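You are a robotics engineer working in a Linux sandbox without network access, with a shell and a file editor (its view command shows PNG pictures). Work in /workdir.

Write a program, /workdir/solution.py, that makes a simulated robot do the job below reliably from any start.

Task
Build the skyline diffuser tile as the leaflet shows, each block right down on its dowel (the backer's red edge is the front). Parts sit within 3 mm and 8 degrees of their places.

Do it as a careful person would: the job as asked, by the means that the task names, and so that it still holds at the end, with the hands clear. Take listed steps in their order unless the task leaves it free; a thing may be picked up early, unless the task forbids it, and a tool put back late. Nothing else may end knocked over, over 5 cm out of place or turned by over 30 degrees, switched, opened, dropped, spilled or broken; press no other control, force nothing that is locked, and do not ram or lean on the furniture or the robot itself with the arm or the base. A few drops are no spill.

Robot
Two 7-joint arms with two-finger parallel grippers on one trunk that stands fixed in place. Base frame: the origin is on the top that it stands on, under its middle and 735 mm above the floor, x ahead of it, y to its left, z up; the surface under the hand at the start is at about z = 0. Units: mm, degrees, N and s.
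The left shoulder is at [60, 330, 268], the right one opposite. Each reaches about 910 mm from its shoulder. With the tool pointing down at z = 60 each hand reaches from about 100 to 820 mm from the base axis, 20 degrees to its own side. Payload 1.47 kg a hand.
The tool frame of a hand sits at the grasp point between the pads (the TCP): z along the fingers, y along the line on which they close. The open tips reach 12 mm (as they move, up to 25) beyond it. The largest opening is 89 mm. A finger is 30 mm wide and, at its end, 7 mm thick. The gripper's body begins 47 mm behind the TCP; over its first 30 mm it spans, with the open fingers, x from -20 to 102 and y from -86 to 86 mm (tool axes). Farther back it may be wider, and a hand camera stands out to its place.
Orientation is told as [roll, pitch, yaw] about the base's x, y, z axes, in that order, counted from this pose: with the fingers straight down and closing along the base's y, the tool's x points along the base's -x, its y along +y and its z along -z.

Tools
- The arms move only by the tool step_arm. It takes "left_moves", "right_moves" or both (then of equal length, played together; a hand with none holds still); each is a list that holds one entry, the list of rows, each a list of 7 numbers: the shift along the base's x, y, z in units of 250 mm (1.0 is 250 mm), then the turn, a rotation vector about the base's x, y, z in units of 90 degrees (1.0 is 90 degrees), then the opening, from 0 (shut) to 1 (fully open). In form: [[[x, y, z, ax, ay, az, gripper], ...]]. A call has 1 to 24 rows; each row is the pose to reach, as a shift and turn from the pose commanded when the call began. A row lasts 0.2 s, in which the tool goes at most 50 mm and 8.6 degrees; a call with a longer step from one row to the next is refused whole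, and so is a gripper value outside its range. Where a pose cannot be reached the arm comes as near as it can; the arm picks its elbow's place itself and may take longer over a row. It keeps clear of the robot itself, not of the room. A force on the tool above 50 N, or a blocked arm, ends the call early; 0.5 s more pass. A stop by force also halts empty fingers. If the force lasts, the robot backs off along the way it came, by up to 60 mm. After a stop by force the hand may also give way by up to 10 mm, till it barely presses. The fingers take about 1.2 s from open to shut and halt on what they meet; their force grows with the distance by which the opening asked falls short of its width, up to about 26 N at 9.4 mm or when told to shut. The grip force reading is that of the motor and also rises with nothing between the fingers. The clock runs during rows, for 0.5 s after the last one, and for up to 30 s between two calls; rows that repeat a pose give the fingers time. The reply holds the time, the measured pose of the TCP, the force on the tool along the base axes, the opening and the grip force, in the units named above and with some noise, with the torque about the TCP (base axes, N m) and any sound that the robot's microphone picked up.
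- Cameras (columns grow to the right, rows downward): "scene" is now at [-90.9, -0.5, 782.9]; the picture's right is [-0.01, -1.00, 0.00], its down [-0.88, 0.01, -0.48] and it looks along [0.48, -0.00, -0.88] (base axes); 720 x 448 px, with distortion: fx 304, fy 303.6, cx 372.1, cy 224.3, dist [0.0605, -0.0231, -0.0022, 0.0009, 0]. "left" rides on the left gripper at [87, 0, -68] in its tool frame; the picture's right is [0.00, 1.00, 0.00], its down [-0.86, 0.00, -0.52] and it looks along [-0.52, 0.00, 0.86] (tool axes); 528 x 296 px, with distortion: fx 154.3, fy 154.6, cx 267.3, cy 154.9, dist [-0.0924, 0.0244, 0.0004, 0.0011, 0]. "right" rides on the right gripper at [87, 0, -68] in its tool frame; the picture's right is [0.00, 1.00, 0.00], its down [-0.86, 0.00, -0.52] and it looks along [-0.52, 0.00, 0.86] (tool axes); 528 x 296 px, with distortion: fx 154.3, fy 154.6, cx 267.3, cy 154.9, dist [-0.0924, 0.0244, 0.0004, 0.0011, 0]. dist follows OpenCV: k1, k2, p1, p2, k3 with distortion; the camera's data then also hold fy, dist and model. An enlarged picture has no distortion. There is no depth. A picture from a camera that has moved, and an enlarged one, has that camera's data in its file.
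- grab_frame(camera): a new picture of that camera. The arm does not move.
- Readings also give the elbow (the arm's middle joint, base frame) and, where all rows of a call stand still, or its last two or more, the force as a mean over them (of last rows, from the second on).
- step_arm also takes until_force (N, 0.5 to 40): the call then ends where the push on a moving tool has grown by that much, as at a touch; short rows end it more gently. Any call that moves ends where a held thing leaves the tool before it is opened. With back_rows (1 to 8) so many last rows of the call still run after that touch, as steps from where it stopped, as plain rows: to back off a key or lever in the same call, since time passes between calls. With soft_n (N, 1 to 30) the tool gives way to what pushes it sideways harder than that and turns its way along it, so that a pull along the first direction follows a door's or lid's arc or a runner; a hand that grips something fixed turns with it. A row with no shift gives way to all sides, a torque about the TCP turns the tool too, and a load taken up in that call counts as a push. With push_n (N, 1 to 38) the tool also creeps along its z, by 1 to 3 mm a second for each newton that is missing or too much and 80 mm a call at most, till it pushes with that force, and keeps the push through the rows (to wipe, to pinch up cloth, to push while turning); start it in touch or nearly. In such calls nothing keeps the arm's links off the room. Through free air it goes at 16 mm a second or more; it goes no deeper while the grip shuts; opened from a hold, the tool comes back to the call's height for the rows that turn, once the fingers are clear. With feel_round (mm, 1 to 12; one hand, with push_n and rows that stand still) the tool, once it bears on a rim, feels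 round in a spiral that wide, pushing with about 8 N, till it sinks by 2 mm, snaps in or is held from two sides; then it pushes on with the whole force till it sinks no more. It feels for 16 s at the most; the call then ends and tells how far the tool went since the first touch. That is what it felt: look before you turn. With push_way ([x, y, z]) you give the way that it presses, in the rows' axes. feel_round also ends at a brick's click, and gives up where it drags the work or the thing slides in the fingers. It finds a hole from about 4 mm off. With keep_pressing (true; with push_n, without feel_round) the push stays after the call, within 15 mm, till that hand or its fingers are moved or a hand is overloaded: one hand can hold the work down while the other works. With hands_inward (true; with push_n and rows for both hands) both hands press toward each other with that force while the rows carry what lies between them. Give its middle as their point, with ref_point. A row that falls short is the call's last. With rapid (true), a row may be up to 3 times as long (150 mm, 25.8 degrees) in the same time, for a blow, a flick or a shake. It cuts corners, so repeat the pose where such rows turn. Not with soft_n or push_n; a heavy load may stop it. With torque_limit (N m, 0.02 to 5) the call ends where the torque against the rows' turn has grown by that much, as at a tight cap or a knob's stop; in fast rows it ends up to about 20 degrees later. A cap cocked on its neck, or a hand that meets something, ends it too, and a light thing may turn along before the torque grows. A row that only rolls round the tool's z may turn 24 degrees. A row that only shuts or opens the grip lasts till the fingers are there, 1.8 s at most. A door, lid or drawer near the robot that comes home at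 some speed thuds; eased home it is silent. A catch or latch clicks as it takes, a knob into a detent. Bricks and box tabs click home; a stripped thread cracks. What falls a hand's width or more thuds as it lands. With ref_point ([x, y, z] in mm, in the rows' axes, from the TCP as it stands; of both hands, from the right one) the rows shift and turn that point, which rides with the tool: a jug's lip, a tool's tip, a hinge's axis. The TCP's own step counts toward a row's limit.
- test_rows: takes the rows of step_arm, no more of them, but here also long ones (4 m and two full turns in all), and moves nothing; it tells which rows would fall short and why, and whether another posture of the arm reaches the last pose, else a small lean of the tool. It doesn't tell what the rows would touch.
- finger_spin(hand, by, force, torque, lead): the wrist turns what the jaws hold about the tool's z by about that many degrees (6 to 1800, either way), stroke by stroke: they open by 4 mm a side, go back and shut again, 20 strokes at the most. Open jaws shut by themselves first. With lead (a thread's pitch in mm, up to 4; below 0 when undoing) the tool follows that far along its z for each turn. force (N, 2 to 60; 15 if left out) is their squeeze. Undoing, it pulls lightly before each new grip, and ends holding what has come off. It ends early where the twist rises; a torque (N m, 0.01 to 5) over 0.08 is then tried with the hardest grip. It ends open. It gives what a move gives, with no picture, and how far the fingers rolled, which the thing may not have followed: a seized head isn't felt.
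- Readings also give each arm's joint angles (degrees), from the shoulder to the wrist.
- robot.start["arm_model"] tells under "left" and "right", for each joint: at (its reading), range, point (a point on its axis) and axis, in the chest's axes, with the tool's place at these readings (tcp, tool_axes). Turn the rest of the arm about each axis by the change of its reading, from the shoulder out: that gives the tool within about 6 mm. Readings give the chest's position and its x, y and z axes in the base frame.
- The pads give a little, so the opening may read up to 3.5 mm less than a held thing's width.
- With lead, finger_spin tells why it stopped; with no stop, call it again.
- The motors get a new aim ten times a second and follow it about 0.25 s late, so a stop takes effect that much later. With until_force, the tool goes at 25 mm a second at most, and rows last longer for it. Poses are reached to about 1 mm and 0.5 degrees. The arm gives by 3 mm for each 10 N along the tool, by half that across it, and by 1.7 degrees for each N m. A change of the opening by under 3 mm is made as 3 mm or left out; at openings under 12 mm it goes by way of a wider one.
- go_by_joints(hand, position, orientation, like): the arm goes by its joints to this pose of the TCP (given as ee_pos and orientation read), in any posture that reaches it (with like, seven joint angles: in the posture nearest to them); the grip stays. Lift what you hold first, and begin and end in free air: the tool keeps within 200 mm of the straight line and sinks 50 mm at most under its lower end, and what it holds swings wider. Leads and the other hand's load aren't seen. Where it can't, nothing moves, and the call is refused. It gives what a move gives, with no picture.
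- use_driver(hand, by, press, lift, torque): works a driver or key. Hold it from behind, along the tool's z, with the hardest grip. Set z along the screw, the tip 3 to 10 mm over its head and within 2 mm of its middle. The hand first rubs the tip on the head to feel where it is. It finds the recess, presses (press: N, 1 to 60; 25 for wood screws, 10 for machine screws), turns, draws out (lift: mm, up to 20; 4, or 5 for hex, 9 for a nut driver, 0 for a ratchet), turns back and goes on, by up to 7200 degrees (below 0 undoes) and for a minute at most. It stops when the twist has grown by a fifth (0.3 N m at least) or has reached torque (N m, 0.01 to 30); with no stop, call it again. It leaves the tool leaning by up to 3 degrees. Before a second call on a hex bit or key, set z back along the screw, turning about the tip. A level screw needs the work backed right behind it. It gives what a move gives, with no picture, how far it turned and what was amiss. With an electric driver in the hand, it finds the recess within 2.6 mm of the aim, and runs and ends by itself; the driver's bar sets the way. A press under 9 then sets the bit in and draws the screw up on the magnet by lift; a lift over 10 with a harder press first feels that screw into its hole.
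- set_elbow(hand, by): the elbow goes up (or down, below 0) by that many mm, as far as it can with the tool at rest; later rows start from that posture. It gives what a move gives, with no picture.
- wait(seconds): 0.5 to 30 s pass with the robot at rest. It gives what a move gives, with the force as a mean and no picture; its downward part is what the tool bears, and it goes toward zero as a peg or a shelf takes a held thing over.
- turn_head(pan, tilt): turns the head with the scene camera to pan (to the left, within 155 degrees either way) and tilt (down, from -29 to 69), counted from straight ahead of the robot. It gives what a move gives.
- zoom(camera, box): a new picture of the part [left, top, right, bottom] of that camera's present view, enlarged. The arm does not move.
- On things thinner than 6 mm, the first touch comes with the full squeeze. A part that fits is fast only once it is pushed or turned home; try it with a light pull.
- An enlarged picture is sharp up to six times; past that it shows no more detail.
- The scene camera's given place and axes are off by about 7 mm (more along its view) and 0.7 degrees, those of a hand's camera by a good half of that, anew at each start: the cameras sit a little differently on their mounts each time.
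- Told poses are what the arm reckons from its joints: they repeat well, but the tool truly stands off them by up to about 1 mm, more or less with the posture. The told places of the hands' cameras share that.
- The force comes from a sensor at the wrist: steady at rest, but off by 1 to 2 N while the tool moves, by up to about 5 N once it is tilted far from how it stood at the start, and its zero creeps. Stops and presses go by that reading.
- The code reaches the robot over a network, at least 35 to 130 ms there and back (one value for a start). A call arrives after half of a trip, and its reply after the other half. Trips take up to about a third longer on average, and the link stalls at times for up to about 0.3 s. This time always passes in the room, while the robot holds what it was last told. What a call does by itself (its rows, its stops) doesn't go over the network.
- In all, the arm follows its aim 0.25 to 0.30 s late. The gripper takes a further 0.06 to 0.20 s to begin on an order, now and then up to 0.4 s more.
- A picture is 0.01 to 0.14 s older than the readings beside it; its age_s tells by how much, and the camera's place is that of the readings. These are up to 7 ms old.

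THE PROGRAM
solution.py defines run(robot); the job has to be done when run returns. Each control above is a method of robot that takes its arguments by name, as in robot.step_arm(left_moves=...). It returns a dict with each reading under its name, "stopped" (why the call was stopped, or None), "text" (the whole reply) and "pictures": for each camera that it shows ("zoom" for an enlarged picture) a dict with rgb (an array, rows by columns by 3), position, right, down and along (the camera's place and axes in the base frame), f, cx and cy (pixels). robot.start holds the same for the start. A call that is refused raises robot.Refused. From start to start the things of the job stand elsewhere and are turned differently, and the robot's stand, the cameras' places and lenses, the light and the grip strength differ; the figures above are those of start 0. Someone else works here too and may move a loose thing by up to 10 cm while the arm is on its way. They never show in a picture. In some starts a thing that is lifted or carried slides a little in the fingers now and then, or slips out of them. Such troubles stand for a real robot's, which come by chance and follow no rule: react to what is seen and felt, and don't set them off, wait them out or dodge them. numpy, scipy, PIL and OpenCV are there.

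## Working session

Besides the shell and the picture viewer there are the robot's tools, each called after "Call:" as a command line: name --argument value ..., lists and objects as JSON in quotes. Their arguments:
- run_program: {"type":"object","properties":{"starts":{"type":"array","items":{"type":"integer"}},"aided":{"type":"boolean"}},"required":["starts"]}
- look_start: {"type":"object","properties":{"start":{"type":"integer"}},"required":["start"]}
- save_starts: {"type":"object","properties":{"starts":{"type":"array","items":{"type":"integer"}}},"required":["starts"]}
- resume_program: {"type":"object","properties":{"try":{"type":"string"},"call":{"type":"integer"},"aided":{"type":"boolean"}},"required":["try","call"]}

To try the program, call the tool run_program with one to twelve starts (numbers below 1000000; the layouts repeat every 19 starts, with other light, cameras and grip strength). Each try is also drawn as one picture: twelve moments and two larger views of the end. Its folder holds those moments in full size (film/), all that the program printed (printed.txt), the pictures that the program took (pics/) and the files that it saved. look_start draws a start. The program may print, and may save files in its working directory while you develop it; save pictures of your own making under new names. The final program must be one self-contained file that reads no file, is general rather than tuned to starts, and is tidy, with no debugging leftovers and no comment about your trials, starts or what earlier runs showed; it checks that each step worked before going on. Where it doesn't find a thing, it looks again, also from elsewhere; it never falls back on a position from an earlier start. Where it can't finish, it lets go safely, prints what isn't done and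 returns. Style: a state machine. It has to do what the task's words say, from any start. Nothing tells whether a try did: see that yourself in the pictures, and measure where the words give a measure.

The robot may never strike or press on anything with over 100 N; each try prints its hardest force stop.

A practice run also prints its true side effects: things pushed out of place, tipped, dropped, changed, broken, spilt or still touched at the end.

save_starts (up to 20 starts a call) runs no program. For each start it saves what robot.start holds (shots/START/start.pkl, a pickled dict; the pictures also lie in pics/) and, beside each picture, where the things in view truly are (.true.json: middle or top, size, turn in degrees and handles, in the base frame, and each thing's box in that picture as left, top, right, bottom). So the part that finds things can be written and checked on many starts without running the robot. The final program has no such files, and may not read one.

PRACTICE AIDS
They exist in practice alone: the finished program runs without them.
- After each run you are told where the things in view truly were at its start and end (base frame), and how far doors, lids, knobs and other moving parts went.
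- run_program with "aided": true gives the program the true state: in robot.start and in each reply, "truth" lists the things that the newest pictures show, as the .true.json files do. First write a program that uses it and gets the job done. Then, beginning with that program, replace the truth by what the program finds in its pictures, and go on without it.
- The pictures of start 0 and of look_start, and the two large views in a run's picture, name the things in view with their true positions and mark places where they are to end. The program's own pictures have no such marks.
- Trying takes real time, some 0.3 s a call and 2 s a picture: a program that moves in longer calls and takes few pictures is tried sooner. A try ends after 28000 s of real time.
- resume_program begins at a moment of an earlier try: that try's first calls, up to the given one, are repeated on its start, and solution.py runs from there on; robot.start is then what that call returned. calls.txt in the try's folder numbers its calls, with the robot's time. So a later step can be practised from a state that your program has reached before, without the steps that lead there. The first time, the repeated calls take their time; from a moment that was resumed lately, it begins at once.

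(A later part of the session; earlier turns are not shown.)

Call:
run_program --starts '[209,210,211,212,213,214,215,216,217,220,224]' --aided true

```text
start 209: the program ran to its end; ended at 1014 s after 540 calls; force stops 0; side effects: none; picture: runs/024_start209/film.png
truly, at the start (base frame, mm): three-inch tile block middle [357.0, 267.0, 38.0], turned -100.0 degrees; one-inch tile block middle [265.0, 200.0, 13.0], turned -128.0 degrees; four-inch tile block middle [463.0, 235.0, 51.0], turned -110.0 degrees; two-inch tile block middle [245.0, 271.0, 25.0], turned -97.0 degrees; four-inch tile block middle [377.0, -244.0, 51.0], turned -75.0 degrees; two-inch tile block middle [235.0, -245.0, 25.0], turned -67.0 degrees; three-inch tile block middle [305.0, -243.0, 38.0], turned -93.0 degrees; one-inch tile block middle [162.0, -78.0, 13.0], turned -114.0 degrees; one-inch tile block middle [362.0, 203.0, 13.0], turned -86.0 degrees; three-inch tile block middle [289.0, 336.0, 38.0], turned -125.0 degrees; two-inch tile block middle [426.0, 173.0, 25.0], turned -88.0 degrees; four-inch tile block middle [475.0, 319.0, 51.0], turned -76.0 degrees; two-inch tile block middle [427.0, -175.0, 25.0], turned -103.0 degrees; four-inch tile block middle [414.0, -340.0, 51.0], turned 19.0 degrees; one-inch tile block middle [225.0, -135.0, 13.0], turned -75.0 degrees; three-inch tile block middle [301.0, -329.0, 38.0], turned -130.0 degrees
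truly, at the end (base frame, mm): three-inch tile block middle [405.0, 61.0, 50.0], turned -96.0 degrees; one-inch tile block middle [399.0, 23.0, 25.0], turned 174.0 degrees; four-inch tile block middle [366.0, 66.0, 63.0], turned -96.0 degrees; two-inch tile block middle [288.0, 75.0, 37.0], turned -96.0 degrees; four-inch tile block middle [396.0, -16.0, 63.0], turned -96.0 degrees; two-inch tile block middle [318.0, -7.0, 37.0], turned -97.0 degrees; three-inch tile block middle [275.0, -41.0, 50.0], turned -96.0 degrees; one-inch tile block middle [279.0, -2.0, 25.0], turned -97.0 degrees; one-inch tile block middle [327.0, 70.0, 25.0], turned -97.0 degrees; three-inch tile block middle [322.0, 32.0, 50.0], turned -7.0 degrees; two-inch tile block middle [361.0, 27.0, 37.0], turned -97.0 degrees; four-inch tile block middle [284.0, 36.0, 63.0], turned -97.0 degrees; two-inch tile block middle [391.0, -55.0, 37.0], turned -97.0 degrees; four-inch tile block middle [314.0, -45.0, 63.0], turned 83.0 degrees; one-inch tile block middle [352.0, -50.0, 25.0], turned -97.0 degrees; three-inch tile block middle [357.0, -11.0, 50.0], turned -97.0 degrees
The tile is built: all sixteen blocks are down on their dowels.
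placed 16 real 950 cpu 74 78:car>los 172:car>los 284:car>los 452:car>los

start 210: the program ran to its end; ended at 1148 s after 579 calls; force stops 0; side effects: none; picture: runs/024_start210/film.png
truly, at the start (base frame, mm): three-inch tile block middle [380.0, 271.0, 38.0], turned -88.0 degrees; one-inch tile block middle [287.0, 176.0, 13.0], turned -95.0 degrees; four-inch tile block middle [562.0, 200.0, 51.0], turned -86.0 degrees; two-inch tile block middle [201.0, 132.0, 25.0], turned -100.0 degrees; four-inch tile block middle [422.0, -270.0, 51.0], turned -118.0 degrees; two-inch tile block middle [203.0, -222.0, 25.0], turned 66.0 degrees; three-inch tile block middle [182.0, -114.0, 38.0], turned -102.0 degrees; one-inch tile block middle [247.0, -150.0, 13.0], turned -101.0 degrees; one-inch tile block middle [380.0, 145.0, 13.0], turned -90.0 degrees; three-inch tile block middle [310.0, 357.0, 38.0], turned -78.0 degrees; two-inch tile block middle [444.0, 154.0, 25.0], turned -105.0 degrees; four-inch tile block middle [499.0, 312.0, 51.0], turned -103.0 degrees; two-inch tile block middle [391.0, -192.0, 25.0], turned -127.0 degrees; four-inch tile block middle [482.0, -347.0, 51.0], turned -104.0 degrees; one-inch tile block middle [318.0, -185.0, 13.0], turned -92.0 degrees; three-inch tile block middle [195.0, -341.0, 38.0], turned 31.0 degrees
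truly, at the end (base frame, mm): three-inch tile block middle [405.0, 62.0, 50.0], turned -97.0 degrees; one-inch tile block middle [327.0, 70.0, 25.0], turned -97.0 degrees; four-inch tile block middle [566.0, 179.0, 51.0], turned -119.0 degrees; two-inch tile block middle [288.0, 76.0, 37.0], turned -97.0 degrees; four-inch tile block middle [314.0, -45.0, 63.0], turned -96.0 degrees; two-inch tile block middle [318.0, -6.0, 37.0], turned 83.0 degrees; three-inch tile block middle [275.0, -41.0, 50.0], turned -97.0 degrees; one-inch tile block middle [280.0, -2.0, 25.0], turned -97.0 degrees; one-inch tile block middle [400.0, 23.0, 25.0], turned -97.0 degrees; three-inch tile block middle [322.0, 32.0, 50.0], turned -95.0 degrees; two-inch tile block middle [362.0, 28.0, 37.0], turned -96.0 degrees; four-inch tile block middle [366.0, 66.0, 63.0], turned -97.0 degrees; two-inch tile block middle [391.0, -54.0, 37.0], turned -97.0 degrees; four-inch tile block middle [395.0, -15.0, 63.0], turned -97.0 degrees; one-inch tile block middle [352.0, -50.0, 25.0], turned -96.0 degrees; three-inch tile block middle [357.0, -11.0, 50.0], turned -97.0 degrees
Not finished: the hands cannot get at a pale four-inch block. Blocks still to set: 1 pale four-inch.
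placed 15 real 1054 cpu 125 45:car>los 190:car>los 226:gri>app 228:app>cho 231:gri>cho 235:gri>cho 239:gri>cho 317:car>los 361:car>los 424:car>los 554:car>los

start 211: the program ran to its end; ended at 1093 s after 579 calls; force stops 0; side effects: none; picture: runs/024_start211/film.png
truly, at the start (base frame, mm): three-inch tile block middle [371.0, 248.0, 38.0], turned -74.0 degrees; one-inch tile block middle [246.0, 216.0, 13.0], turned -92.0 degrees; four-inch tile block middle [515.0, 168.0, 51.0], turned -100.0 degrees; two-inch tile block middle [285.0, 280.0, 25.0], turned -120.0 degrees; four-inch tile block middle [399.0, -262.0, 51.0], turned -100.0 degrees; two-inch tile block middle [205.0, -223.0, 25.0], turned -91.0 degrees; three-inch tile block middle [301.0, -253.0, 38.0], turned -35.0 degrees; one-inch tile block middle [184.0, -101.0, 13.0], turned -131.0 degrees; one-inch tile block middle [357.0, 166.0, 13.0], turned -129.0 degrees; three-inch tile block middle [355.0, 345.0, 38.0], turned 141.0 degrees; two-inch tile block middle [427.0, 170.0, 25.0], turned -92.0 degrees; four-inch tile block middle [454.0, 236.0, 51.0], turned 152.0 degrees; two-inch tile block middle [421.0, -164.0, 25.0], turned -126.0 degrees; four-inch tile block middle [475.0, -355.0, 51.0], turned -113.0 degrees; one-inch tile block middle [325.0, -157.0, 13.0], turned -83.0 degrees; three-inch tile block middle [223.0, -304.0, 38.0], turned -69.0 degrees
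truly, at the end (base frame, mm): three-inch tile block middle [405.0, 62.0, 50.0], turned -97.0 degrees; one-inch tile block middle [400.0, 23.0, 25.0], turned -97.0 degrees; four-inch tile block middle [284.0, 36.0, 63.0], turned -96.0 degrees; two-inch tile block middle [288.0, 75.0, 37.0], turned -96.0 degrees; four-inch tile block middle [313.0, -45.0, 63.0], turned -96.0 degrees; two-inch tile block middle [318.0, -7.0, 37.0], turned 174.0 degrees; three-inch tile block middle [357.0, -11.0, 50.0], turned -6.0 degrees; one-inch tile block middle [279.0, -3.0, 25.0], turned -96.0 degrees; one-inch tile block middle [327.0, 70.0, 25.0], turned -96.0 degrees; three-inch tile block middle [323.0, 31.0, 50.0], turned 173.0 degrees; two-inch tile block middle [362.0, 28.0, 37.0], turned -6.0 degrees; four-inch tile block middle [366.0, 66.0, 63.0], turned 174.0 degrees; two-inch tile block middle [391.0, -55.0, 37.0], turned -96.0 degrees; four-inch tile block middle [396.0, -16.0, 63.0], turned -97.0 degrees; one-inch tile block middle [352.0, -50.0, 25.0], turned -96.0 degrees; three-inch tile block middle [275.0, -41.0, 50.0], turned -96.0 degrees
The tile is built: all sixteen blocks are down on their dowels.
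placed 16 real 1031 cpu 104 97:car>los 137:gri>app 139:app>cho 189:car>los 301:car>los 357:car>los 474:car>los

start 212: the program ran to its end; ended at 1104 s after 544 calls; force stops 0; side effects: none; picture: runs/024_start212/film.png
truly, at the start (base frame, mm): three-inch tile block middle [450.0, 251.0, 38.0], turned -77.0 degrees; one-inch tile block middle [292.0, 166.0, 13.0], turned -125.0 degrees; four-inch tile block middle [515.0, 208.0, 51.0], turned -75.0 degrees; two-inch tile block middle [249.0, 276.0, 25.0], turned -102.0 degrees; four-inch tile block middle [429.0, -244.0, 51.0], turned -82.0 degrees; two-inch tile block middle [103.0, -159.0, 25.0], turned -91.0 degrees; three-inch tile block middle [180.0, -140.0, 38.0], turned -97.0 degrees; one-inch tile block middle [260.0, -193.0, 13.0], turned -115.0 degrees; one-inch tile block middle [355.0, 175.0, 13.0], turned -97.0 degrees; three-inch tile block middle [473.0, 330.0, 38.0], turned 69.0 degrees; two-inch tile block middle [428.0, 169.0, 25.0], turned -108.0 degrees; four-inch tile block middle [589.0, 228.0, 51.0], turned -72.0 degrees; two-inch tile block middle [424.0, -170.0, 25.0], turned -103.0 degrees; four-inch tile block middle [389.0, -307.0, 51.0], turned -110.0 degrees; one-inch tile block middle [329.0, -171.0, 13.0], turned -105.0 degrees; three-inch tile block middle [249.0, -311.0, 38.0], turned -165.0 degrees
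truly, at the end (base frame, mm): three-inch tile block middle [323.0, 32.0, 50.0], turned -97.0 degrees; one-inch tile block middle [280.0, -2.0, 25.0], turned -97.0 degrees; four-inch tile block middle [366.0, 66.0, 63.0], turned -96.0 degrees; two-inch tile block middle [288.0, 75.0, 37.0], turned 173.0 degrees; four-inch tile block middle [314.0, -45.0, 63.0], turned -97.0 degrees; two-inch tile block middle [318.0, -7.0, 37.0], turned -97.0 degrees; three-inch tile block middle [274.0, -41.0, 50.0], turned -97.0 degrees; one-inch tile block middle [400.0, 23.0, 25.0], turned -97.0 degrees; one-inch tile block middle [327.0, 71.0, 25.0], turned -97.0 degrees; three-inch tile block middle [405.0, 62.0, 50.0], turned 83.0 degrees; two-inch tile block middle [362.0, 27.0, 37.0], turned -97.0 degrees; four-inch tile block middle [284.0, 36.0, 63.0], turned -97.0 degrees; two-inch tile block middle [391.0, -55.0, 37.0], turned -97.0 degrees; four-inch tile block middle [395.0, -15.0, 63.0], turned -97.0 degrees; one-inch tile block middle [352.0, -50.0, 25.0], turned -97.0 degrees; three-inch tile block middle [356.0, -11.0, 50.0], turned 173.0 degrees
The tile is built: all sixteen blocks are down on their dowels.
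placed 16 real 1068 cpu 124 73:gri>app 75:app>cho 106:car>los 123:app>cho 232:car>los 306:car>los 349:car>los 432:set>rer 437:set>rer 442:set>rer

start 213: the program ran to its end; ended at 860 s after 451 calls; force stops 0; side effects: none; picture: runs/024_start213/film.png
truly, at the start (base frame, mm): three-inch tile block middle [380.0, 262.0, 38.0], turned -118.0 degrees; one-inch tile block middle [302.0, 240.0, 13.0], turned -69.0 degrees; four-inch tile block middle [465.0, 250.0, 51.0], turned -91.0 degrees; two-inch tile block middle [193.0, 273.0, 25.0], turned -66.0 degrees; four-inch tile block middle [488.0, -218.0, 51.0], turned -50.0 degrees; two-inch tile block middle [111.0, -159.0, 25.0], turned -105.0 degrees; three-inch tile block middle [377.0, -247.0, 38.0], turned 98.0 degrees; one-inch tile block middle [182.0, -71.0, 13.0], turned -77.0 degrees; one-inch tile block middle [268.0, 152.0, 13.0], turned -77.0 degrees; three-inch tile block middle [413.0, 346.0, 38.0], turned -178.0 degrees; two-inch tile block middle [435.0, 177.0, 25.0], turned -84.0 degrees; four-inch tile block middle [491.0, 361.0, 51.0], turned -71.0 degrees; two-inch tile block middle [419.0, -151.0, 25.0], turned -83.0 degrees; four-inch tile block middle [435.0, -335.0, 51.0], turned -58.0 degrees; one-inch tile block middle [254.0, -160.0, 13.0], turned -100.0 degrees; three-inch tile block middle [236.0, -342.0, 38.0], turned -111.0 degrees
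truly, at the end (base frame, mm): three-inch tile block middle [405.0, 62.0, 50.0], turned -97.0 degrees; one-inch tile block middle [400.0, 23.0, 25.0], turned -97.0 degrees; four-inch tile block middle [366.0, 66.0, 63.0], turned -97.0 degrees; two-inch tile block middle [318.0, -6.0, 37.0], turned 173.0 degrees; four-inch tile block middle [396.0, -16.0, 63.0], turned -7.0 degrees; two-inch tile block middle [288.0, 75.0, 37.0], turned -97.0 degrees; three-inch tile block middle [275.0, -41.0, 50.0], turned 83.0 degrees; one-inch tile block middle [279.0, -2.0, 25.0], turned -97.0 degrees; one-inch tile block middle [327.0, 71.0, 25.0], turned -97.0 degrees; three-inch tile block middle [323.0, 32.0, 50.0], turned 173.0 degrees; two-inch tile block middle [362.0, 28.0, 37.0], turned -97.0 degrees; four-inch tile block middle [284.0, 37.0, 63.0], turned -97.0 degrees; two-inch tile block middle [391.0, -55.0, 37.0], turned -97.0 degrees; four-inch tile block middle [314.0, -45.0, 63.0], turned -7.0 degrees; one-inch tile block middle [353.0, -50.0, 25.0], turned -97.0 degrees; three-inch tile block middle [357.0, -11.0, 50.0], turned -97.0 degrees
The tile is built: all sixteen blocks are down on their dowels.
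placed 16 real 829 cpu 68 60:car>los 82:gri>app 84:app>cho 198:car>los 330:car>los 346:app>cho

start 214: the program ran to its end; ended at 1016 s after 539 calls; force stops 0; side effects: none; picture: runs/024_start214/film.png
truly, at the start (base frame, mm): three-inch tile block middle [376.0, 263.0, 38.0], turned -89.0 degrees; one-inch tile block middle [164.0, 165.0, 13.0], turned -62.0 degrees; four-inch tile block middle [443.0, 237.0, 51.0], turned -85.0 degrees; two-inch tile block middle [170.0, 242.0, 25.0], turned -95.0 degrees; four-inch tile block middle [453.0, -201.0, 51.0], turned -59.0 degrees; two-inch tile block middle [276.0, -228.0, 25.0], turned -68.0 degrees; three-inch tile block middle [347.0, -247.0, 38.0], turned -88.0 degrees; one-inch tile block middle [234.0, -147.0, 13.0], turned -81.0 degrees; one-inch tile block middle [307.0, 198.0, 13.0], turned -68.0 degrees; three-inch tile block middle [322.0, 400.0, 38.0], turned -68.0 degrees; two-inch tile block middle [426.0, 179.0, 25.0], turned -91.0 degrees; four-inch tile block middle [486.0, 365.0, 51.0], turned -77.0 degrees; two-inch tile block middle [385.0, -169.0, 25.0], turned 44.0 degrees; four-inch tile block middle [462.0, -311.0, 51.0], turned -77.0 degrees; one-inch tile block middle [305.0, -165.0, 13.0], turned -93.0 degrees; three-inch tile block middle [197.0, -301.0, 38.0], turned -80.0 degrees
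truly, at the end (base frame, mm): three-inch tile block middle [404.0, 62.0, 50.0], turned -98.0 degrees; one-inch tile block middle [399.0, 24.0, 25.0], turned -96.0 degrees; four-inch tile block middle [365.0, 66.0, 63.0], turned -97.0 degrees; two-inch tile block middle [288.0, 75.0, 37.0], turned 173.0 degrees; four-inch tile block middle [314.0, -45.0, 63.0], turned 173.0 degrees; two-inch tile block middle [318.0, -7.0, 37.0], turned -97.0 degrees; three-inch tile block middle [275.0, -41.0, 50.0], turned -96.0 degrees; one-inch tile block middle [280.0, -2.0, 25.0], turned -97.0 degrees; one-inch tile block middle [327.0, 71.0, 25.0], turned -97.0 degrees; three-inch tile block middle [323.0, 32.0, 50.0], turned -97.0 degrees; two-inch tile block middle [361.0, 28.0, 37.0], turned -97.0 degrees; four-inch tile block middle [284.0, 37.0, 63.0], turned -96.0 degrees; two-inch tile block middle [392.0, -54.0, 37.0], turned 83.0 degrees; four-inch tile block middle [396.0, -16.0, 63.0], turned -97.0 degrees; one-inch tile block middle [353.0, -50.0, 25.0], turned -97.0 degrees; three-inch tile block middle [356.0, -11.0, 50.0], turned 173.0 degrees
The tile is built: all sixteen blocks are down on their dowels.
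placed 16 real 990 cpu 78 94:car>los 207:car>los 321:car>los 407:car>los 423:app>cho

start 215: the program ran to its end; ended at 1091 s after 489 calls; force stops 0; side effects: none; picture: runs/024_start215/film.png
truly, at the start (base frame, mm): three-inch tile block middle [332.0, 319.0, 38.0], turned -84.0 degrees; one-inch tile block middle [124.0, 143.0, 13.0], turned 161.0 degrees; four-inch tile block middle [451.0, 246.0, 51.0], turned -101.0 degrees; two-inch tile block middle [140.0, 253.0, 25.0], turned -121.0 degrees; four-inch tile block middle [367.0, -210.0, 51.0], turned -99.0 degrees; two-inch tile block middle [101.0, -151.0, 25.0], turned -111.0 degrees; three-inch tile block middle [285.0, -188.0, 38.0], turned 99.0 degrees; one-inch tile block middle [207.0, -102.0, 13.0], turned -93.0 degrees; one-inch tile block middle [324.0, 198.0, 13.0], turned -91.0 degrees; three-inch tile block middle [363.0, 454.0, 38.0], turned 133.0 degrees; two-inch tile block middle [382.0, 220.0, 25.0], turned -79.0 degrees; four-inch tile block middle [464.0, 398.0, 51.0], turned -80.0 degrees; two-inch tile block middle [347.0, -97.0, 25.0], turned 174.0 degrees; four-inch tile block middle [355.0, -315.0, 51.0], turned -115.0 degrees; one-inch tile block middle [278.0, -127.0, 13.0], turned -76.0 degrees; three-inch tile block middle [179.0, -289.0, 38.0], turned -90.0 degrees
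truly, at the end (base frame, mm): three-inch tile block middle [332.0, 319.0, 38.0], turned -84.0 degrees; one-inch tile block middle [413.0, 153.0, 19.0], turned 88.0 degrees; four-inch tile block middle [451.0, 246.0, 51.0], turned -101.0 degrees; two-inch tile block middle [140.0, 253.0, 25.0], turned -121.0 degrees; four-inch tile block middle [367.0, -210.0, 51.0], turned -99.0 degrees; two-inch tile block middle [101.0, -151.0, 25.0], turned -111.0 degrees; three-inch tile block middle [285.0, -188.0, 38.0], turned 99.0 degrees; one-inch tile block middle [301.0, 1.0, 25.0], turned -7.0 degrees; one-inch tile block middle [276.0, 121.0, 25.0], turned -7.0 degrees; three-inch tile block middle [363.0, 454.0, 38.0], turned 133.0 degrees; two-inch tile block middle [296.0, 235.0, 25.0], turned -90.0 degrees; four-inch tile block middle [464.0, 398.0, 51.0], turned -80.0 degrees; two-inch tile block middle [347.0, -97.0, 25.0], turned 174.0 degrees; four-inch tile block middle [355.0, -315.0, 51.0], turned -115.0 degrees; one-inch tile block middle [228.0, 48.0, 25.0], turned -96.0 degrees; three-inch tile block middle [179.0, -289.0, 38.0], turned -90.0 degrees
Not finished: the hands cannot get at a brown one-inch block. Blocks still to set: 1 brown one-inch, 4 grey two-inch, 4 orange three-inch, 4 pale four-inch.
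placed 3 real 1199 cpu 238 45:car>los 77:app>cho 133:gri>app 135:app>cho 181:car>los 203:gri>app 205:app>cho 298:car>los 428:car>los

start 216: the program ran to its end; ended at 1185 s after 630 calls; force stops 0; side effects: none; picture: runs/024_start216/film.png
truly, at the start (base frame, mm): three-inch tile block middle [418.0, 256.0, 38.0], turned -103.0 degrees; one-inch tile block middle [250.0, 202.0, 13.0], turned -97.0 degrees; four-inch tile block middle [574.0, 205.0, 51.0], turned -91.0 degrees; two-inch tile block middle [202.0, 284.0, 25.0], turned -51.0 degrees; four-inch tile block middle [412.0, -238.0, 51.0], turned -100.0 degrees; two-inch tile block middle [193.0, -223.0, 25.0], turned -70.0 degrees; three-inch tile block middle [299.0, -237.0, 38.0], turned -72.0 degrees; one-inch tile block middle [192.0, -16.0, 13.0], turned -143.0 degrees; one-inch tile block middle [366.0, 164.0, 13.0], turned -116.0 degrees; three-inch tile block middle [370.0, 343.0, 38.0], turned -120.0 degrees; two-inch tile block middle [430.0, 187.0, 25.0], turned -105.0 degrees; four-inch tile block middle [563.0, 295.0, 51.0], turned -107.0 degrees; two-inch tile block middle [405.0, -138.0, 25.0], turned -102.0 degrees; four-inch tile block middle [397.0, -306.0, 51.0], turned -69.0 degrees; one-inch tile block middle [221.0, -133.0, 13.0], turned -82.0 degrees; three-inch tile block middle [236.0, -301.0, 38.0], turned -86.0 degrees
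truly, at the end (base frame, mm): three-inch tile block middle [405.0, 61.0, 50.0], turned -97.0 degrees; one-inch tile block middle [400.0, 22.0, 25.0], turned -97.0 degrees; four-inch tile block middle [396.0, -17.0, 63.0], turned -97.0 degrees; two-inch tile block middle [288.0, 74.0, 37.0], turned -7.0 degrees; four-inch tile block middle [314.0, -47.0, 63.0], turned -97.0 degrees; two-inch tile block middle [318.0, -8.0, 37.0], turned -97.0 degrees; three-inch tile block middle [275.0, -42.0, 50.0], turned -97.0 degrees; one-inch tile block middle [280.0, -3.0, 25.0], turned 173.0 degrees; one-inch tile block middle [327.0, 70.0, 25.0], turned -97.0 degrees; three-inch tile block middle [323.0, 31.0, 50.0], turned 83.0 degrees; two-inch tile block middle [362.0, 27.0, 37.0], turned -97.0 degrees; four-inch tile block middle [366.0, 66.0, 63.0], turned 173.0 degrees; two-inch tile block middle [391.0, -55.0, 37.0], turned -7.0 degrees; four-inch tile block middle [284.0, 36.0, 63.0], turned -7.0 degrees; one-inch tile block middle [353.0, -51.0, 25.0], turned -97.0 degrees; three-inch tile block middle [357.0, -12.0, 50.0], turned -97.0 degrees
The tile is built: all sixteen blocks are down on their dowels.
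placed 16 real 1099 cpu 96 58:sea>car 74:sea>car 80:car>los 188:car>los 316:car>los 374:car>los 405:app>cho 450:car>los 524:car>los

start 217: the program ran to its end; ended at 1069 s after 528 calls; force stops 0; side effects: none; picture: runs/024_start217/film.png
truly, at the start (base frame, mm): three-inch tile block middle [384.0, 250.0, 38.0], turned 173.0 degrees; one-inch tile block middle [247.0, 229.0, 13.0], turned -84.0 degrees; four-inch tile block middle [472.0, 265.0, 51.0], turned -95.0 degrees; two-inch tile block middle [172.0, 195.0, 25.0], turned -131.0 degrees; four-inch tile block middle [409.0, -263.0, 51.0], turned 21.0 degrees; two-inch tile block middle [313.0, -310.0, 25.0], turned 84.0 degrees; three-inch tile block middle [320.0, -240.0, 38.0], turned -85.0 degrees; one-inch tile block middle [168.0, -140.0, 13.0], turned -110.0 degrees; one-inch tile block middle [283.0, 158.0, 13.0], turned -75.0 degrees; three-inch tile block middle [336.0, 333.0, 38.0], turned -115.0 degrees; two-inch tile block middle [447.0, 201.0, 25.0], turned -103.0 degrees; four-inch tile block middle [454.0, 345.0, 51.0], turned -132.0 degrees; two-inch tile block middle [378.0, -179.0, 25.0], turned -92.0 degrees; four-inch tile block middle [387.0, -374.0, 51.0], turned -82.0 degrees; one-inch tile block middle [294.0, -127.0, 13.0], turned -88.0 degrees; three-inch tile block middle [217.0, -351.0, 38.0], turned -121.0 degrees
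truly, at the end (base frame, mm): three-inch tile block middle [404.0, 62.0, 50.0], turned 173.0 degrees; one-inch tile block middle [278.0, -3.0, 25.0], turned -96.0 degrees; four-inch tile block middle [365.0, 66.0, 63.0], turned -97.0 degrees; two-inch tile block middle [287.0, 75.0, 37.0], turned -96.0 degrees; four-inch tile block middle [312.0, -46.0, 63.0], turned -6.0 degrees; two-inch tile block middle [390.0, -54.0, 37.0], turned 84.0 degrees; three-inch tile block middle [273.0, -42.0, 50.0], turned -97.0 degrees; one-inch tile block middle [399.0, 22.0, 25.0], turned 173.0 degrees; one-inch tile block middle [326.0, 70.0, 25.0], turned -97.0 degrees; three-inch tile block middle [322.0, 31.0, 50.0], turned -97.0 degrees; two-inch tile block middle [360.0, 27.0, 37.0], turned -7.0 degrees; four-inch tile block middle [283.0, 37.0, 63.0], turned -97.0 degrees; two-inch tile block middle [317.0, -7.0, 37.0], turned -96.0 degrees; four-inch tile block middle [394.0, -16.0, 63.0], turned -96.0 degrees; one-inch tile block middle [351.0, -50.0, 25.0], turned -96.0 degrees; three-inch tile block middle [355.0, -11.0, 50.0], turned -96.0 degrees
The tile is built: all sixteen blocks are down on their dowels.
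placed 16 real 1115 cpu 163 78:car>los 100:gri>app 102:app>cho 121:app>cho 124:app>cho 185:car>los 296:car>los 415:app>cho 475:car>los

start 220: the program ran to its end; ended at 1453 s after 716 calls; force stops 0; side effects: none; picture: runs/024_start220/film.png
truly, at the start (base frame, mm): three-inch tile block middle [353.0, 263.0, 38.0], turned -88.0 degrees; one-inch tile block middle [283.0, 158.0, 13.0], turned -87.0 degrees; four-inch tile block middle [515.0, 257.0, 51.0], turned -116.0 degrees; two-inch tile block middle [211.0, 166.0, 25.0], turned -124.0 degrees; four-inch tile block middle [378.0, -257.0, 51.0], turned -123.0 degrees; two-inch tile block middle [188.0, -206.0, 25.0], turned -94.0 degrees; three-inch tile block middle [294.0, -253.0, 38.0], turned -86.0 degrees; one-inch tile block middle [127.0, -54.0, 13.0], turned -126.0 degrees; one-inch tile block middle [341.0, 157.0, 13.0], turned -96.0 degrees; three-inch tile block middle [317.0, 345.0, 38.0], turned -75.0 degrees; two-inch tile block middle [485.0, 190.0, 25.0], turned 89.0 degrees; four-inch tile block middle [448.0, 262.0, 51.0], turned -104.0 degrees; two-inch tile block middle [417.0, -142.0, 25.0], turned -97.0 degrees; four-inch tile block middle [303.0, -381.0, 51.0], turned -91.0 degrees; one-inch tile block middle [291.0, -176.0, 13.0], turned -100.0 degrees; three-inch tile block middle [215.0, -352.0, 38.0], turned -86.0 degrees
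truly, at the end (base frame, mm): three-inch tile block middle [405.0, 61.0, 50.0], turned -97.0 degrees; one-inch tile block middle [279.0, -3.0, 25.0], turned -97.0 degrees; four-inch tile block middle [366.0, 66.0, 63.0], turned -96.0 degrees; two-inch tile block middle [289.0, 75.0, 37.0], turned -97.0 degrees; four-inch tile block middle [314.0, -46.0, 63.0], turned -97.0 degrees; two-inch tile block middle [391.0, -55.0, 37.0], turned -97.0 degrees; three-inch tile block middle [274.0, -42.0, 50.0], turned -97.0 degrees; one-inch tile block middle [400.0, 23.0, 25.0], turned 83.0 degrees; one-inch tile block middle [327.0, 70.0, 25.0], turned -97.0 degrees; three-inch tile block middle [323.0, 32.0, 50.0], turned -97.0 degrees; two-inch tile block middle [361.0, 27.0, 37.0], turned -6.0 degrees; four-inch tile block middle [284.0, 36.0, 63.0], turned -97.0 degrees; two-inch tile block middle [318.0, -8.0, 37.0], turned -7.0 degrees; four-inch tile block middle [396.0, -17.0, 63.0], turned -97.0 degrees; one-inch tile block middle [353.0, -51.0, 25.0], turned -97.0 degrees; three-inch tile block middle [357.0, -12.0, 50.0], turned -97.0 degrees
The tile is built: all sixteen blocks are down on their dowels.
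placed 16 real 1337 cpu 157 41:car>los 85:car>los 176:car>los 201:car>los 228:car>los 316:car>los 329:cho>dra 338:dra>los 366:car>los 416:gri>cho 460:car>los 501:car>los

start 224: the program ran to its end; ended at 1134 s after 546 calls; force stops 0; side effects: none; picture: runs/024_start224/film.png
truly, at the start (base frame, mm): three-inch tile block middle [362.0, 275.0, 38.0], turned -111.0 degrees; one-inch tile block middle [170.0, 114.0, 13.0], turned -133.0 degrees; four-inch tile block middle [447.0, 235.0, 51.0], turned -101.0 degrees; two-inch tile block middle [209.0, 187.0, 25.0], turned -99.0 degrees; four-inch tile block middle [430.0, -240.0, 51.0], turned -100.0 degrees; two-inch tile block middle [219.0, -255.0, 25.0], turned -77.0 degrees; three-inch tile block middle [342.0, -238.0, 38.0], turned 69.0 degrees; one-inch tile block middle [191.0, -129.0, 13.0], turned -130.0 degrees; one-inch tile block middle [330.0, 171.0, 13.0], turned -69.0 degrees; three-inch tile block middle [260.0, 362.0, 38.0], turned -71.0 degrees; two-inch tile block middle [510.0, 179.0, 25.0], turned -95.0 degrees; four-inch tile block middle [525.0, 244.0, 51.0], turned -105.0 degrees; two-inch tile block middle [394.0, -164.0, 25.0], turned -108.0 degrees; four-inch tile block middle [411.0, -305.0, 51.0], turned -73.0 degrees; one-inch tile block middle [269.0, -176.0, 13.0], turned -117.0 degrees; three-inch tile block middle [297.0, -361.0, 38.0], turned -82.0 degrees
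truly, at the end (base frame, mm): three-inch tile block middle [405.0, 61.0, 50.0], turned -97.0 degrees; one-inch tile block middle [352.0, -51.0, 25.0], turned -97.0 degrees; four-inch tile block middle [366.0, 65.0, 63.0], turned 173.0 degrees; two-inch tile block middle [288.0, 75.0, 37.0], turned -97.0 degrees; four-inch tile block middle [395.0, -17.0, 63.0], turned -97.0 degrees; two-inch tile block middle [391.0, -55.0, 37.0], turned -97.0 degrees; three-inch tile block middle [275.0, -42.0, 50.0], turned 83.0 degrees; one-inch tile block middle [279.0, -3.0, 25.0], turned -99.0 degrees; one-inch tile block middle [327.0, 70.0, 25.0], turned -97.0 degrees; three-inch tile block middle [323.0, 31.0, 50.0], turned -7.0 degrees; two-inch tile block middle [361.0, 27.0, 37.0], turned -7.0 degrees; four-inch tile block middle [284.0, 36.0, 63.0], turned -97.0 degrees; two-inch tile block middle [317.0, -8.0, 37.0], turned -98.0 degrees; four-inch tile block middle [313.0, -46.0, 63.0], turned -7.0 degrees; one-inch tile block middle [400.0, 22.0, 25.0], turned -7.0 degrees; three-inch tile block middle [356.0, -12.0, 50.0], turned -97.0 degrees
The tile is built: all sixteen blocks are down on their dowels.
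placed 16 real 1091 cpu 136 94:car>los 111:app>cho 185:car>los 276:gri>app 278:app>cho 359:car>los 439:car>los
```

```bash
cd /workdir/dev; ls; cat mk.sh; cat tail.py; wc -l p*.py; tail -40 ../runs/024_start210/printed.txt
```

```text
bak
base.py
base2.py
calls.py
e1.py
e2.py
ed.py
exp.sh
final_021.py
kin.py
lib.py
m1.py
m2.py
m3.py
m4.py
m5.py
m6.py
m7.py
mk.sh
mont.py
p0.npy
p1_geo.py
p2_see.py
p3_leaflet.py
p4_arm.py
p5_bench.py
p6_plan.py
p7_job.py
so.py
t1.py
t10.py
t11.py
t12.py
t13.py
t14.py
t2.py
t3.py
t4.py
t5.py
t6.py
t7.py
t8.py
t9.py
tail.py
u1.py
u2.py
u3.py
u4.py
u5.py
u6.py
u7.py
v1.py
v10.py
v11.py
v12.py
v13.py
v14.py
v15.py
v16.py
v17.py
v18.py
v2.py
v3.py
v4.py
v5.py
v6.py
v7.py
v8.py
v9.py
#!/bin/bash
cd /workdir/dev
if [ "$1" = final ]; then cat p[0-9]_*.py > ../solution.py; else cat p[0-9]_*.py tail.py > ../solution.py; fi
python3 -c "import ast;ast.parse(open('../solution.py').read())"; python3 -m pyflakes ../solution.py 2>/dev/null | head; wc -l ../solution.py


# ======== DEV ONLY
import pickle, time, traceback
np.set_printoptions(suppress=True, precision=1, linewidth=200)
LOG = []; TRACE = []; say = print
INJECT = {}; STRESS = True; FORCE_DRAG = False
def print(*a):
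    TRACE.append(' '.join(map(str, a)))
    if str(a[0]).startswith(('Not', 'Trace', 'The tile')): say(*a)
def _wrap():
    global run, fit_tile, fit_held, find_fallen, right_way_round
    def state(name):
        f = getattr(Job, name)
        def g(self):
            t = time.process_time(); LOG.append(dict(t='state', name=name, call=N[0]))
            if name == 'carry':
                C[0] += 1
                if C[0] in INJECT:
                    a, m = self.move.arm, self.move; part = INJECT[C[0]]
                    a.move(m.route[0]); a.move(m.route[0].toward(m.route[-1], part).shifted(np.array([7., 9, 0])))
                    a.set_opening(50); a.set_opening(0); print('   INJECTED', a.pose.p)
            r = f(self); extra = ''; m = self.move; rd = self.link.readings
            if name in ('choose', 'approach', 'reroute') and m: extra = f'{m.arm.name}{m.twist or ""} k{m.block.kind} {m.block.pose.p} up{m.block.pose.R[2,2]:.1f} tilt{np.degrees(np.arccos(min(1,-m.tool.R[2,2]))):.0f} g{m.grasp.cost if m.grasp else -1:.1f} c{m.cost:.1f} -> {self.bench.cell_under(m.goal) or m.goal.pose.p}'
            if name in ('survey', 'approach', 'search'): extra += f' miss{[self.bench.missing(k) for k in range(4)]}'
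            if name == 'calibrate': extra = ' '.join(f'{a.backer.pose.p[:2]} {a.backer.pose.yaw:.2f} {a.mount_error}' for a in self.arms if a.backer) + f' scene {self.scene_error}'
            if name == 'read_plan' and self.bench.plan: extra = ''.join('BGOP'[k] for k in self.bench.plan.values()) + f' {self.bench.leaflet.pose.p}'
            if name == 'aim' and self.held:
                d = m.grasp.pose @ self.held.pose; extra = f'held {d.p} {turn_between(np.eye(3), d.R)}'
            if name in ('seat', 'set_down') and self.held:
                a = m.arm; extra = f'off {a.pose.p - self.down.p}'
            if name not in ('carry', 'release', 'grip') or r.name not in ('AIM', 'CHOOSE', 'CARRY') or (name, r.name) == ('grip', 'CHOOSE'): print(f'{N[0]} t{rd["time"]:.0f} cpu{time.process_time()-t:.1f} {name}->{r.name} {extra} {INFO or ""}'[:900])
            if r.name in ('LOST', 'REROUTE', 'DRAG') or (name, r.name) in (('grip', 'APPROACH'), ('approach', 'CHOOSE'), ('seat', 'CARRY'), ('inspect', 'CHOOSE'), ('grip', 'CHOOSE')): EV.append(f'{N[0]}:{name[:3]}>{r.name.lower()[:3]}')
            INFO.clear()
            return r
        setattr(Job, name, g)
    for s in State:
        if s is not State.DONE: state(s.name.lower())
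    N = [0]; C = [0]; INFO = []; EV = []
    ft, fh, ff, rw = fit_tile, fit_held, find_fallen, right_way_round
    def fit_tile(view, backer, placed):
        r = ft(view, backer, placed); INFO.append(f'tile{(r[0].pose.p-backer.pose.p)[:2]} {r[0].pose.yaw-backer.pose.yaw:.2f} s{r[1]:.2f}'); return r
    def find_fallen(views, kind, known, area):
        r = ff(views, kind, known, area); INFO.append(f'fallen k{kind} n{len(views)} ' + (f'{r.pose.p} ax{r.pose.R[:,2]}' if r else 'none')); return r
    def right_way_round(view, block, behind):
        r = rw(view, block, behind)
        if r is not block: INFO.append('end unseen' if r is None else 'FLIPPED')
        return r
    nm = Planner.next_move; D = [0]
    def next_move(P, busy):
        fallen = [b for b in P.bench.loose if not b.upright]
        n = sum(k <= C[0] for k in INJECT)
        if FORCE_DRAG and fallen and D[0] < n:
            D[0] = n; m = P.drag(fallen[0])
            if m: return m
        return nm(P, busy)
    Planner.next_move = next_move
    pr = Arm.press
    def press(a, f, z):
        j = J[0]; before = a.pose.p - j.down.p; r = pr(a, f, z); INFO.append(f'{before}>{a.pose.p - j.down.p} c{r[:2]}'); return r
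    Arm.press = press
    class Spy:
        def __init__(s, robot): s.r = robot; s.start = robot.start; s.Refused = robot.Refused
        def __getattr__(s, name):
            def f(**kw):
                N[0] += 1
                try: r = getattr(s.r, name)(**kw)
                except s.Refused as e:
                    print('   REFUSED', name, str(e)[:160]); raise
                if r.get('stopped') and 'until_force' not in kw: print('   STOP', name, r['stopped'])
                if name == 'test_rows' and 'short' in r['text']: print('   ', r['text'][:200])
                e = dict(t=name, call=N[0], kw=kw, r={k: v for k, v in r.items() if k != 'pictures'})
                if name == 'zoom':
                    p = dict(r['pictures']['zoom']); p.pop('rgb'); e['pic'] = p
                    e['state'] = pickle.dumps(dict(loose=[(b.kind, b.pose.p, b.pose.R) for b in J[0].bench.loose], placed=list(J[0].bench.placed), held=J[0].held and (J[0].held.kind, J[0].held.pose.p, J[0].held.pose.R), me={a.name: a.mount_error for a in J[0].arms}, se=J[0].scene_error, rd={k: v for k, v in J[0].link.readings.items() if k not in ('pictures', 'arm_model')}, backer=J[0].bench.backer and (*J[0].bench.backer.pose.p[:2], J[0].bench.backer.pose.yaw), leaflet=J[0].bench.leaflet and (J[0].bench.leaflet.pose.p, J[0].bench.leaflet.pose.R)))
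                LOG.append(e)
                return r
            return f
    J = []
    def run(robot):
        t = time.time()
        if STRESS:
            rng = np.random.default_rng(int(abs(robot.start['pictures']['scene']['position'][0] * 1000)))
            for k in (rng.integers(1, 5), rng.integers(8, 12), rng.integers(14, 18), rng.integers(20, 24)): INJECT[int(k)] = rng.uniform(.55, 1.0)
        try:
            J.append(Job(Spy(robot))); J[0].run()
        except Exception: print(traceback.format_exc()[-900:])
        pickle.dump(LOG, open('log.pkl', 'wb'))
        open('trace.txt', 'w').write('\n'.join(TRACE) + '\n')
        say('placed', len(J[0].bench.placed), 'real', round(time.time() - t), 'cpu', round(time.process_time()), ' '.join(EV)[:400])
_wrap()
  246 p1_geo.py
  495 p2_see.py
   57 p3_leaflet.py
  208 p4_arm.py
  149 p5_bench.py
  295 p6_plan.py
  426 p7_job.py
 1876 total
Not finished: the hands cannot get at a pale four-inch block. Blocks still to set: 1 pale four-inch.
placed 15 real 1054 cpu 125 45:car>los 190:car>los 226:gri>app 228:app>cho 231:gri>cho 235:gri>cho 239:gri>cho 317:car>los 361:car>los 424:car>los 554:car>los
```

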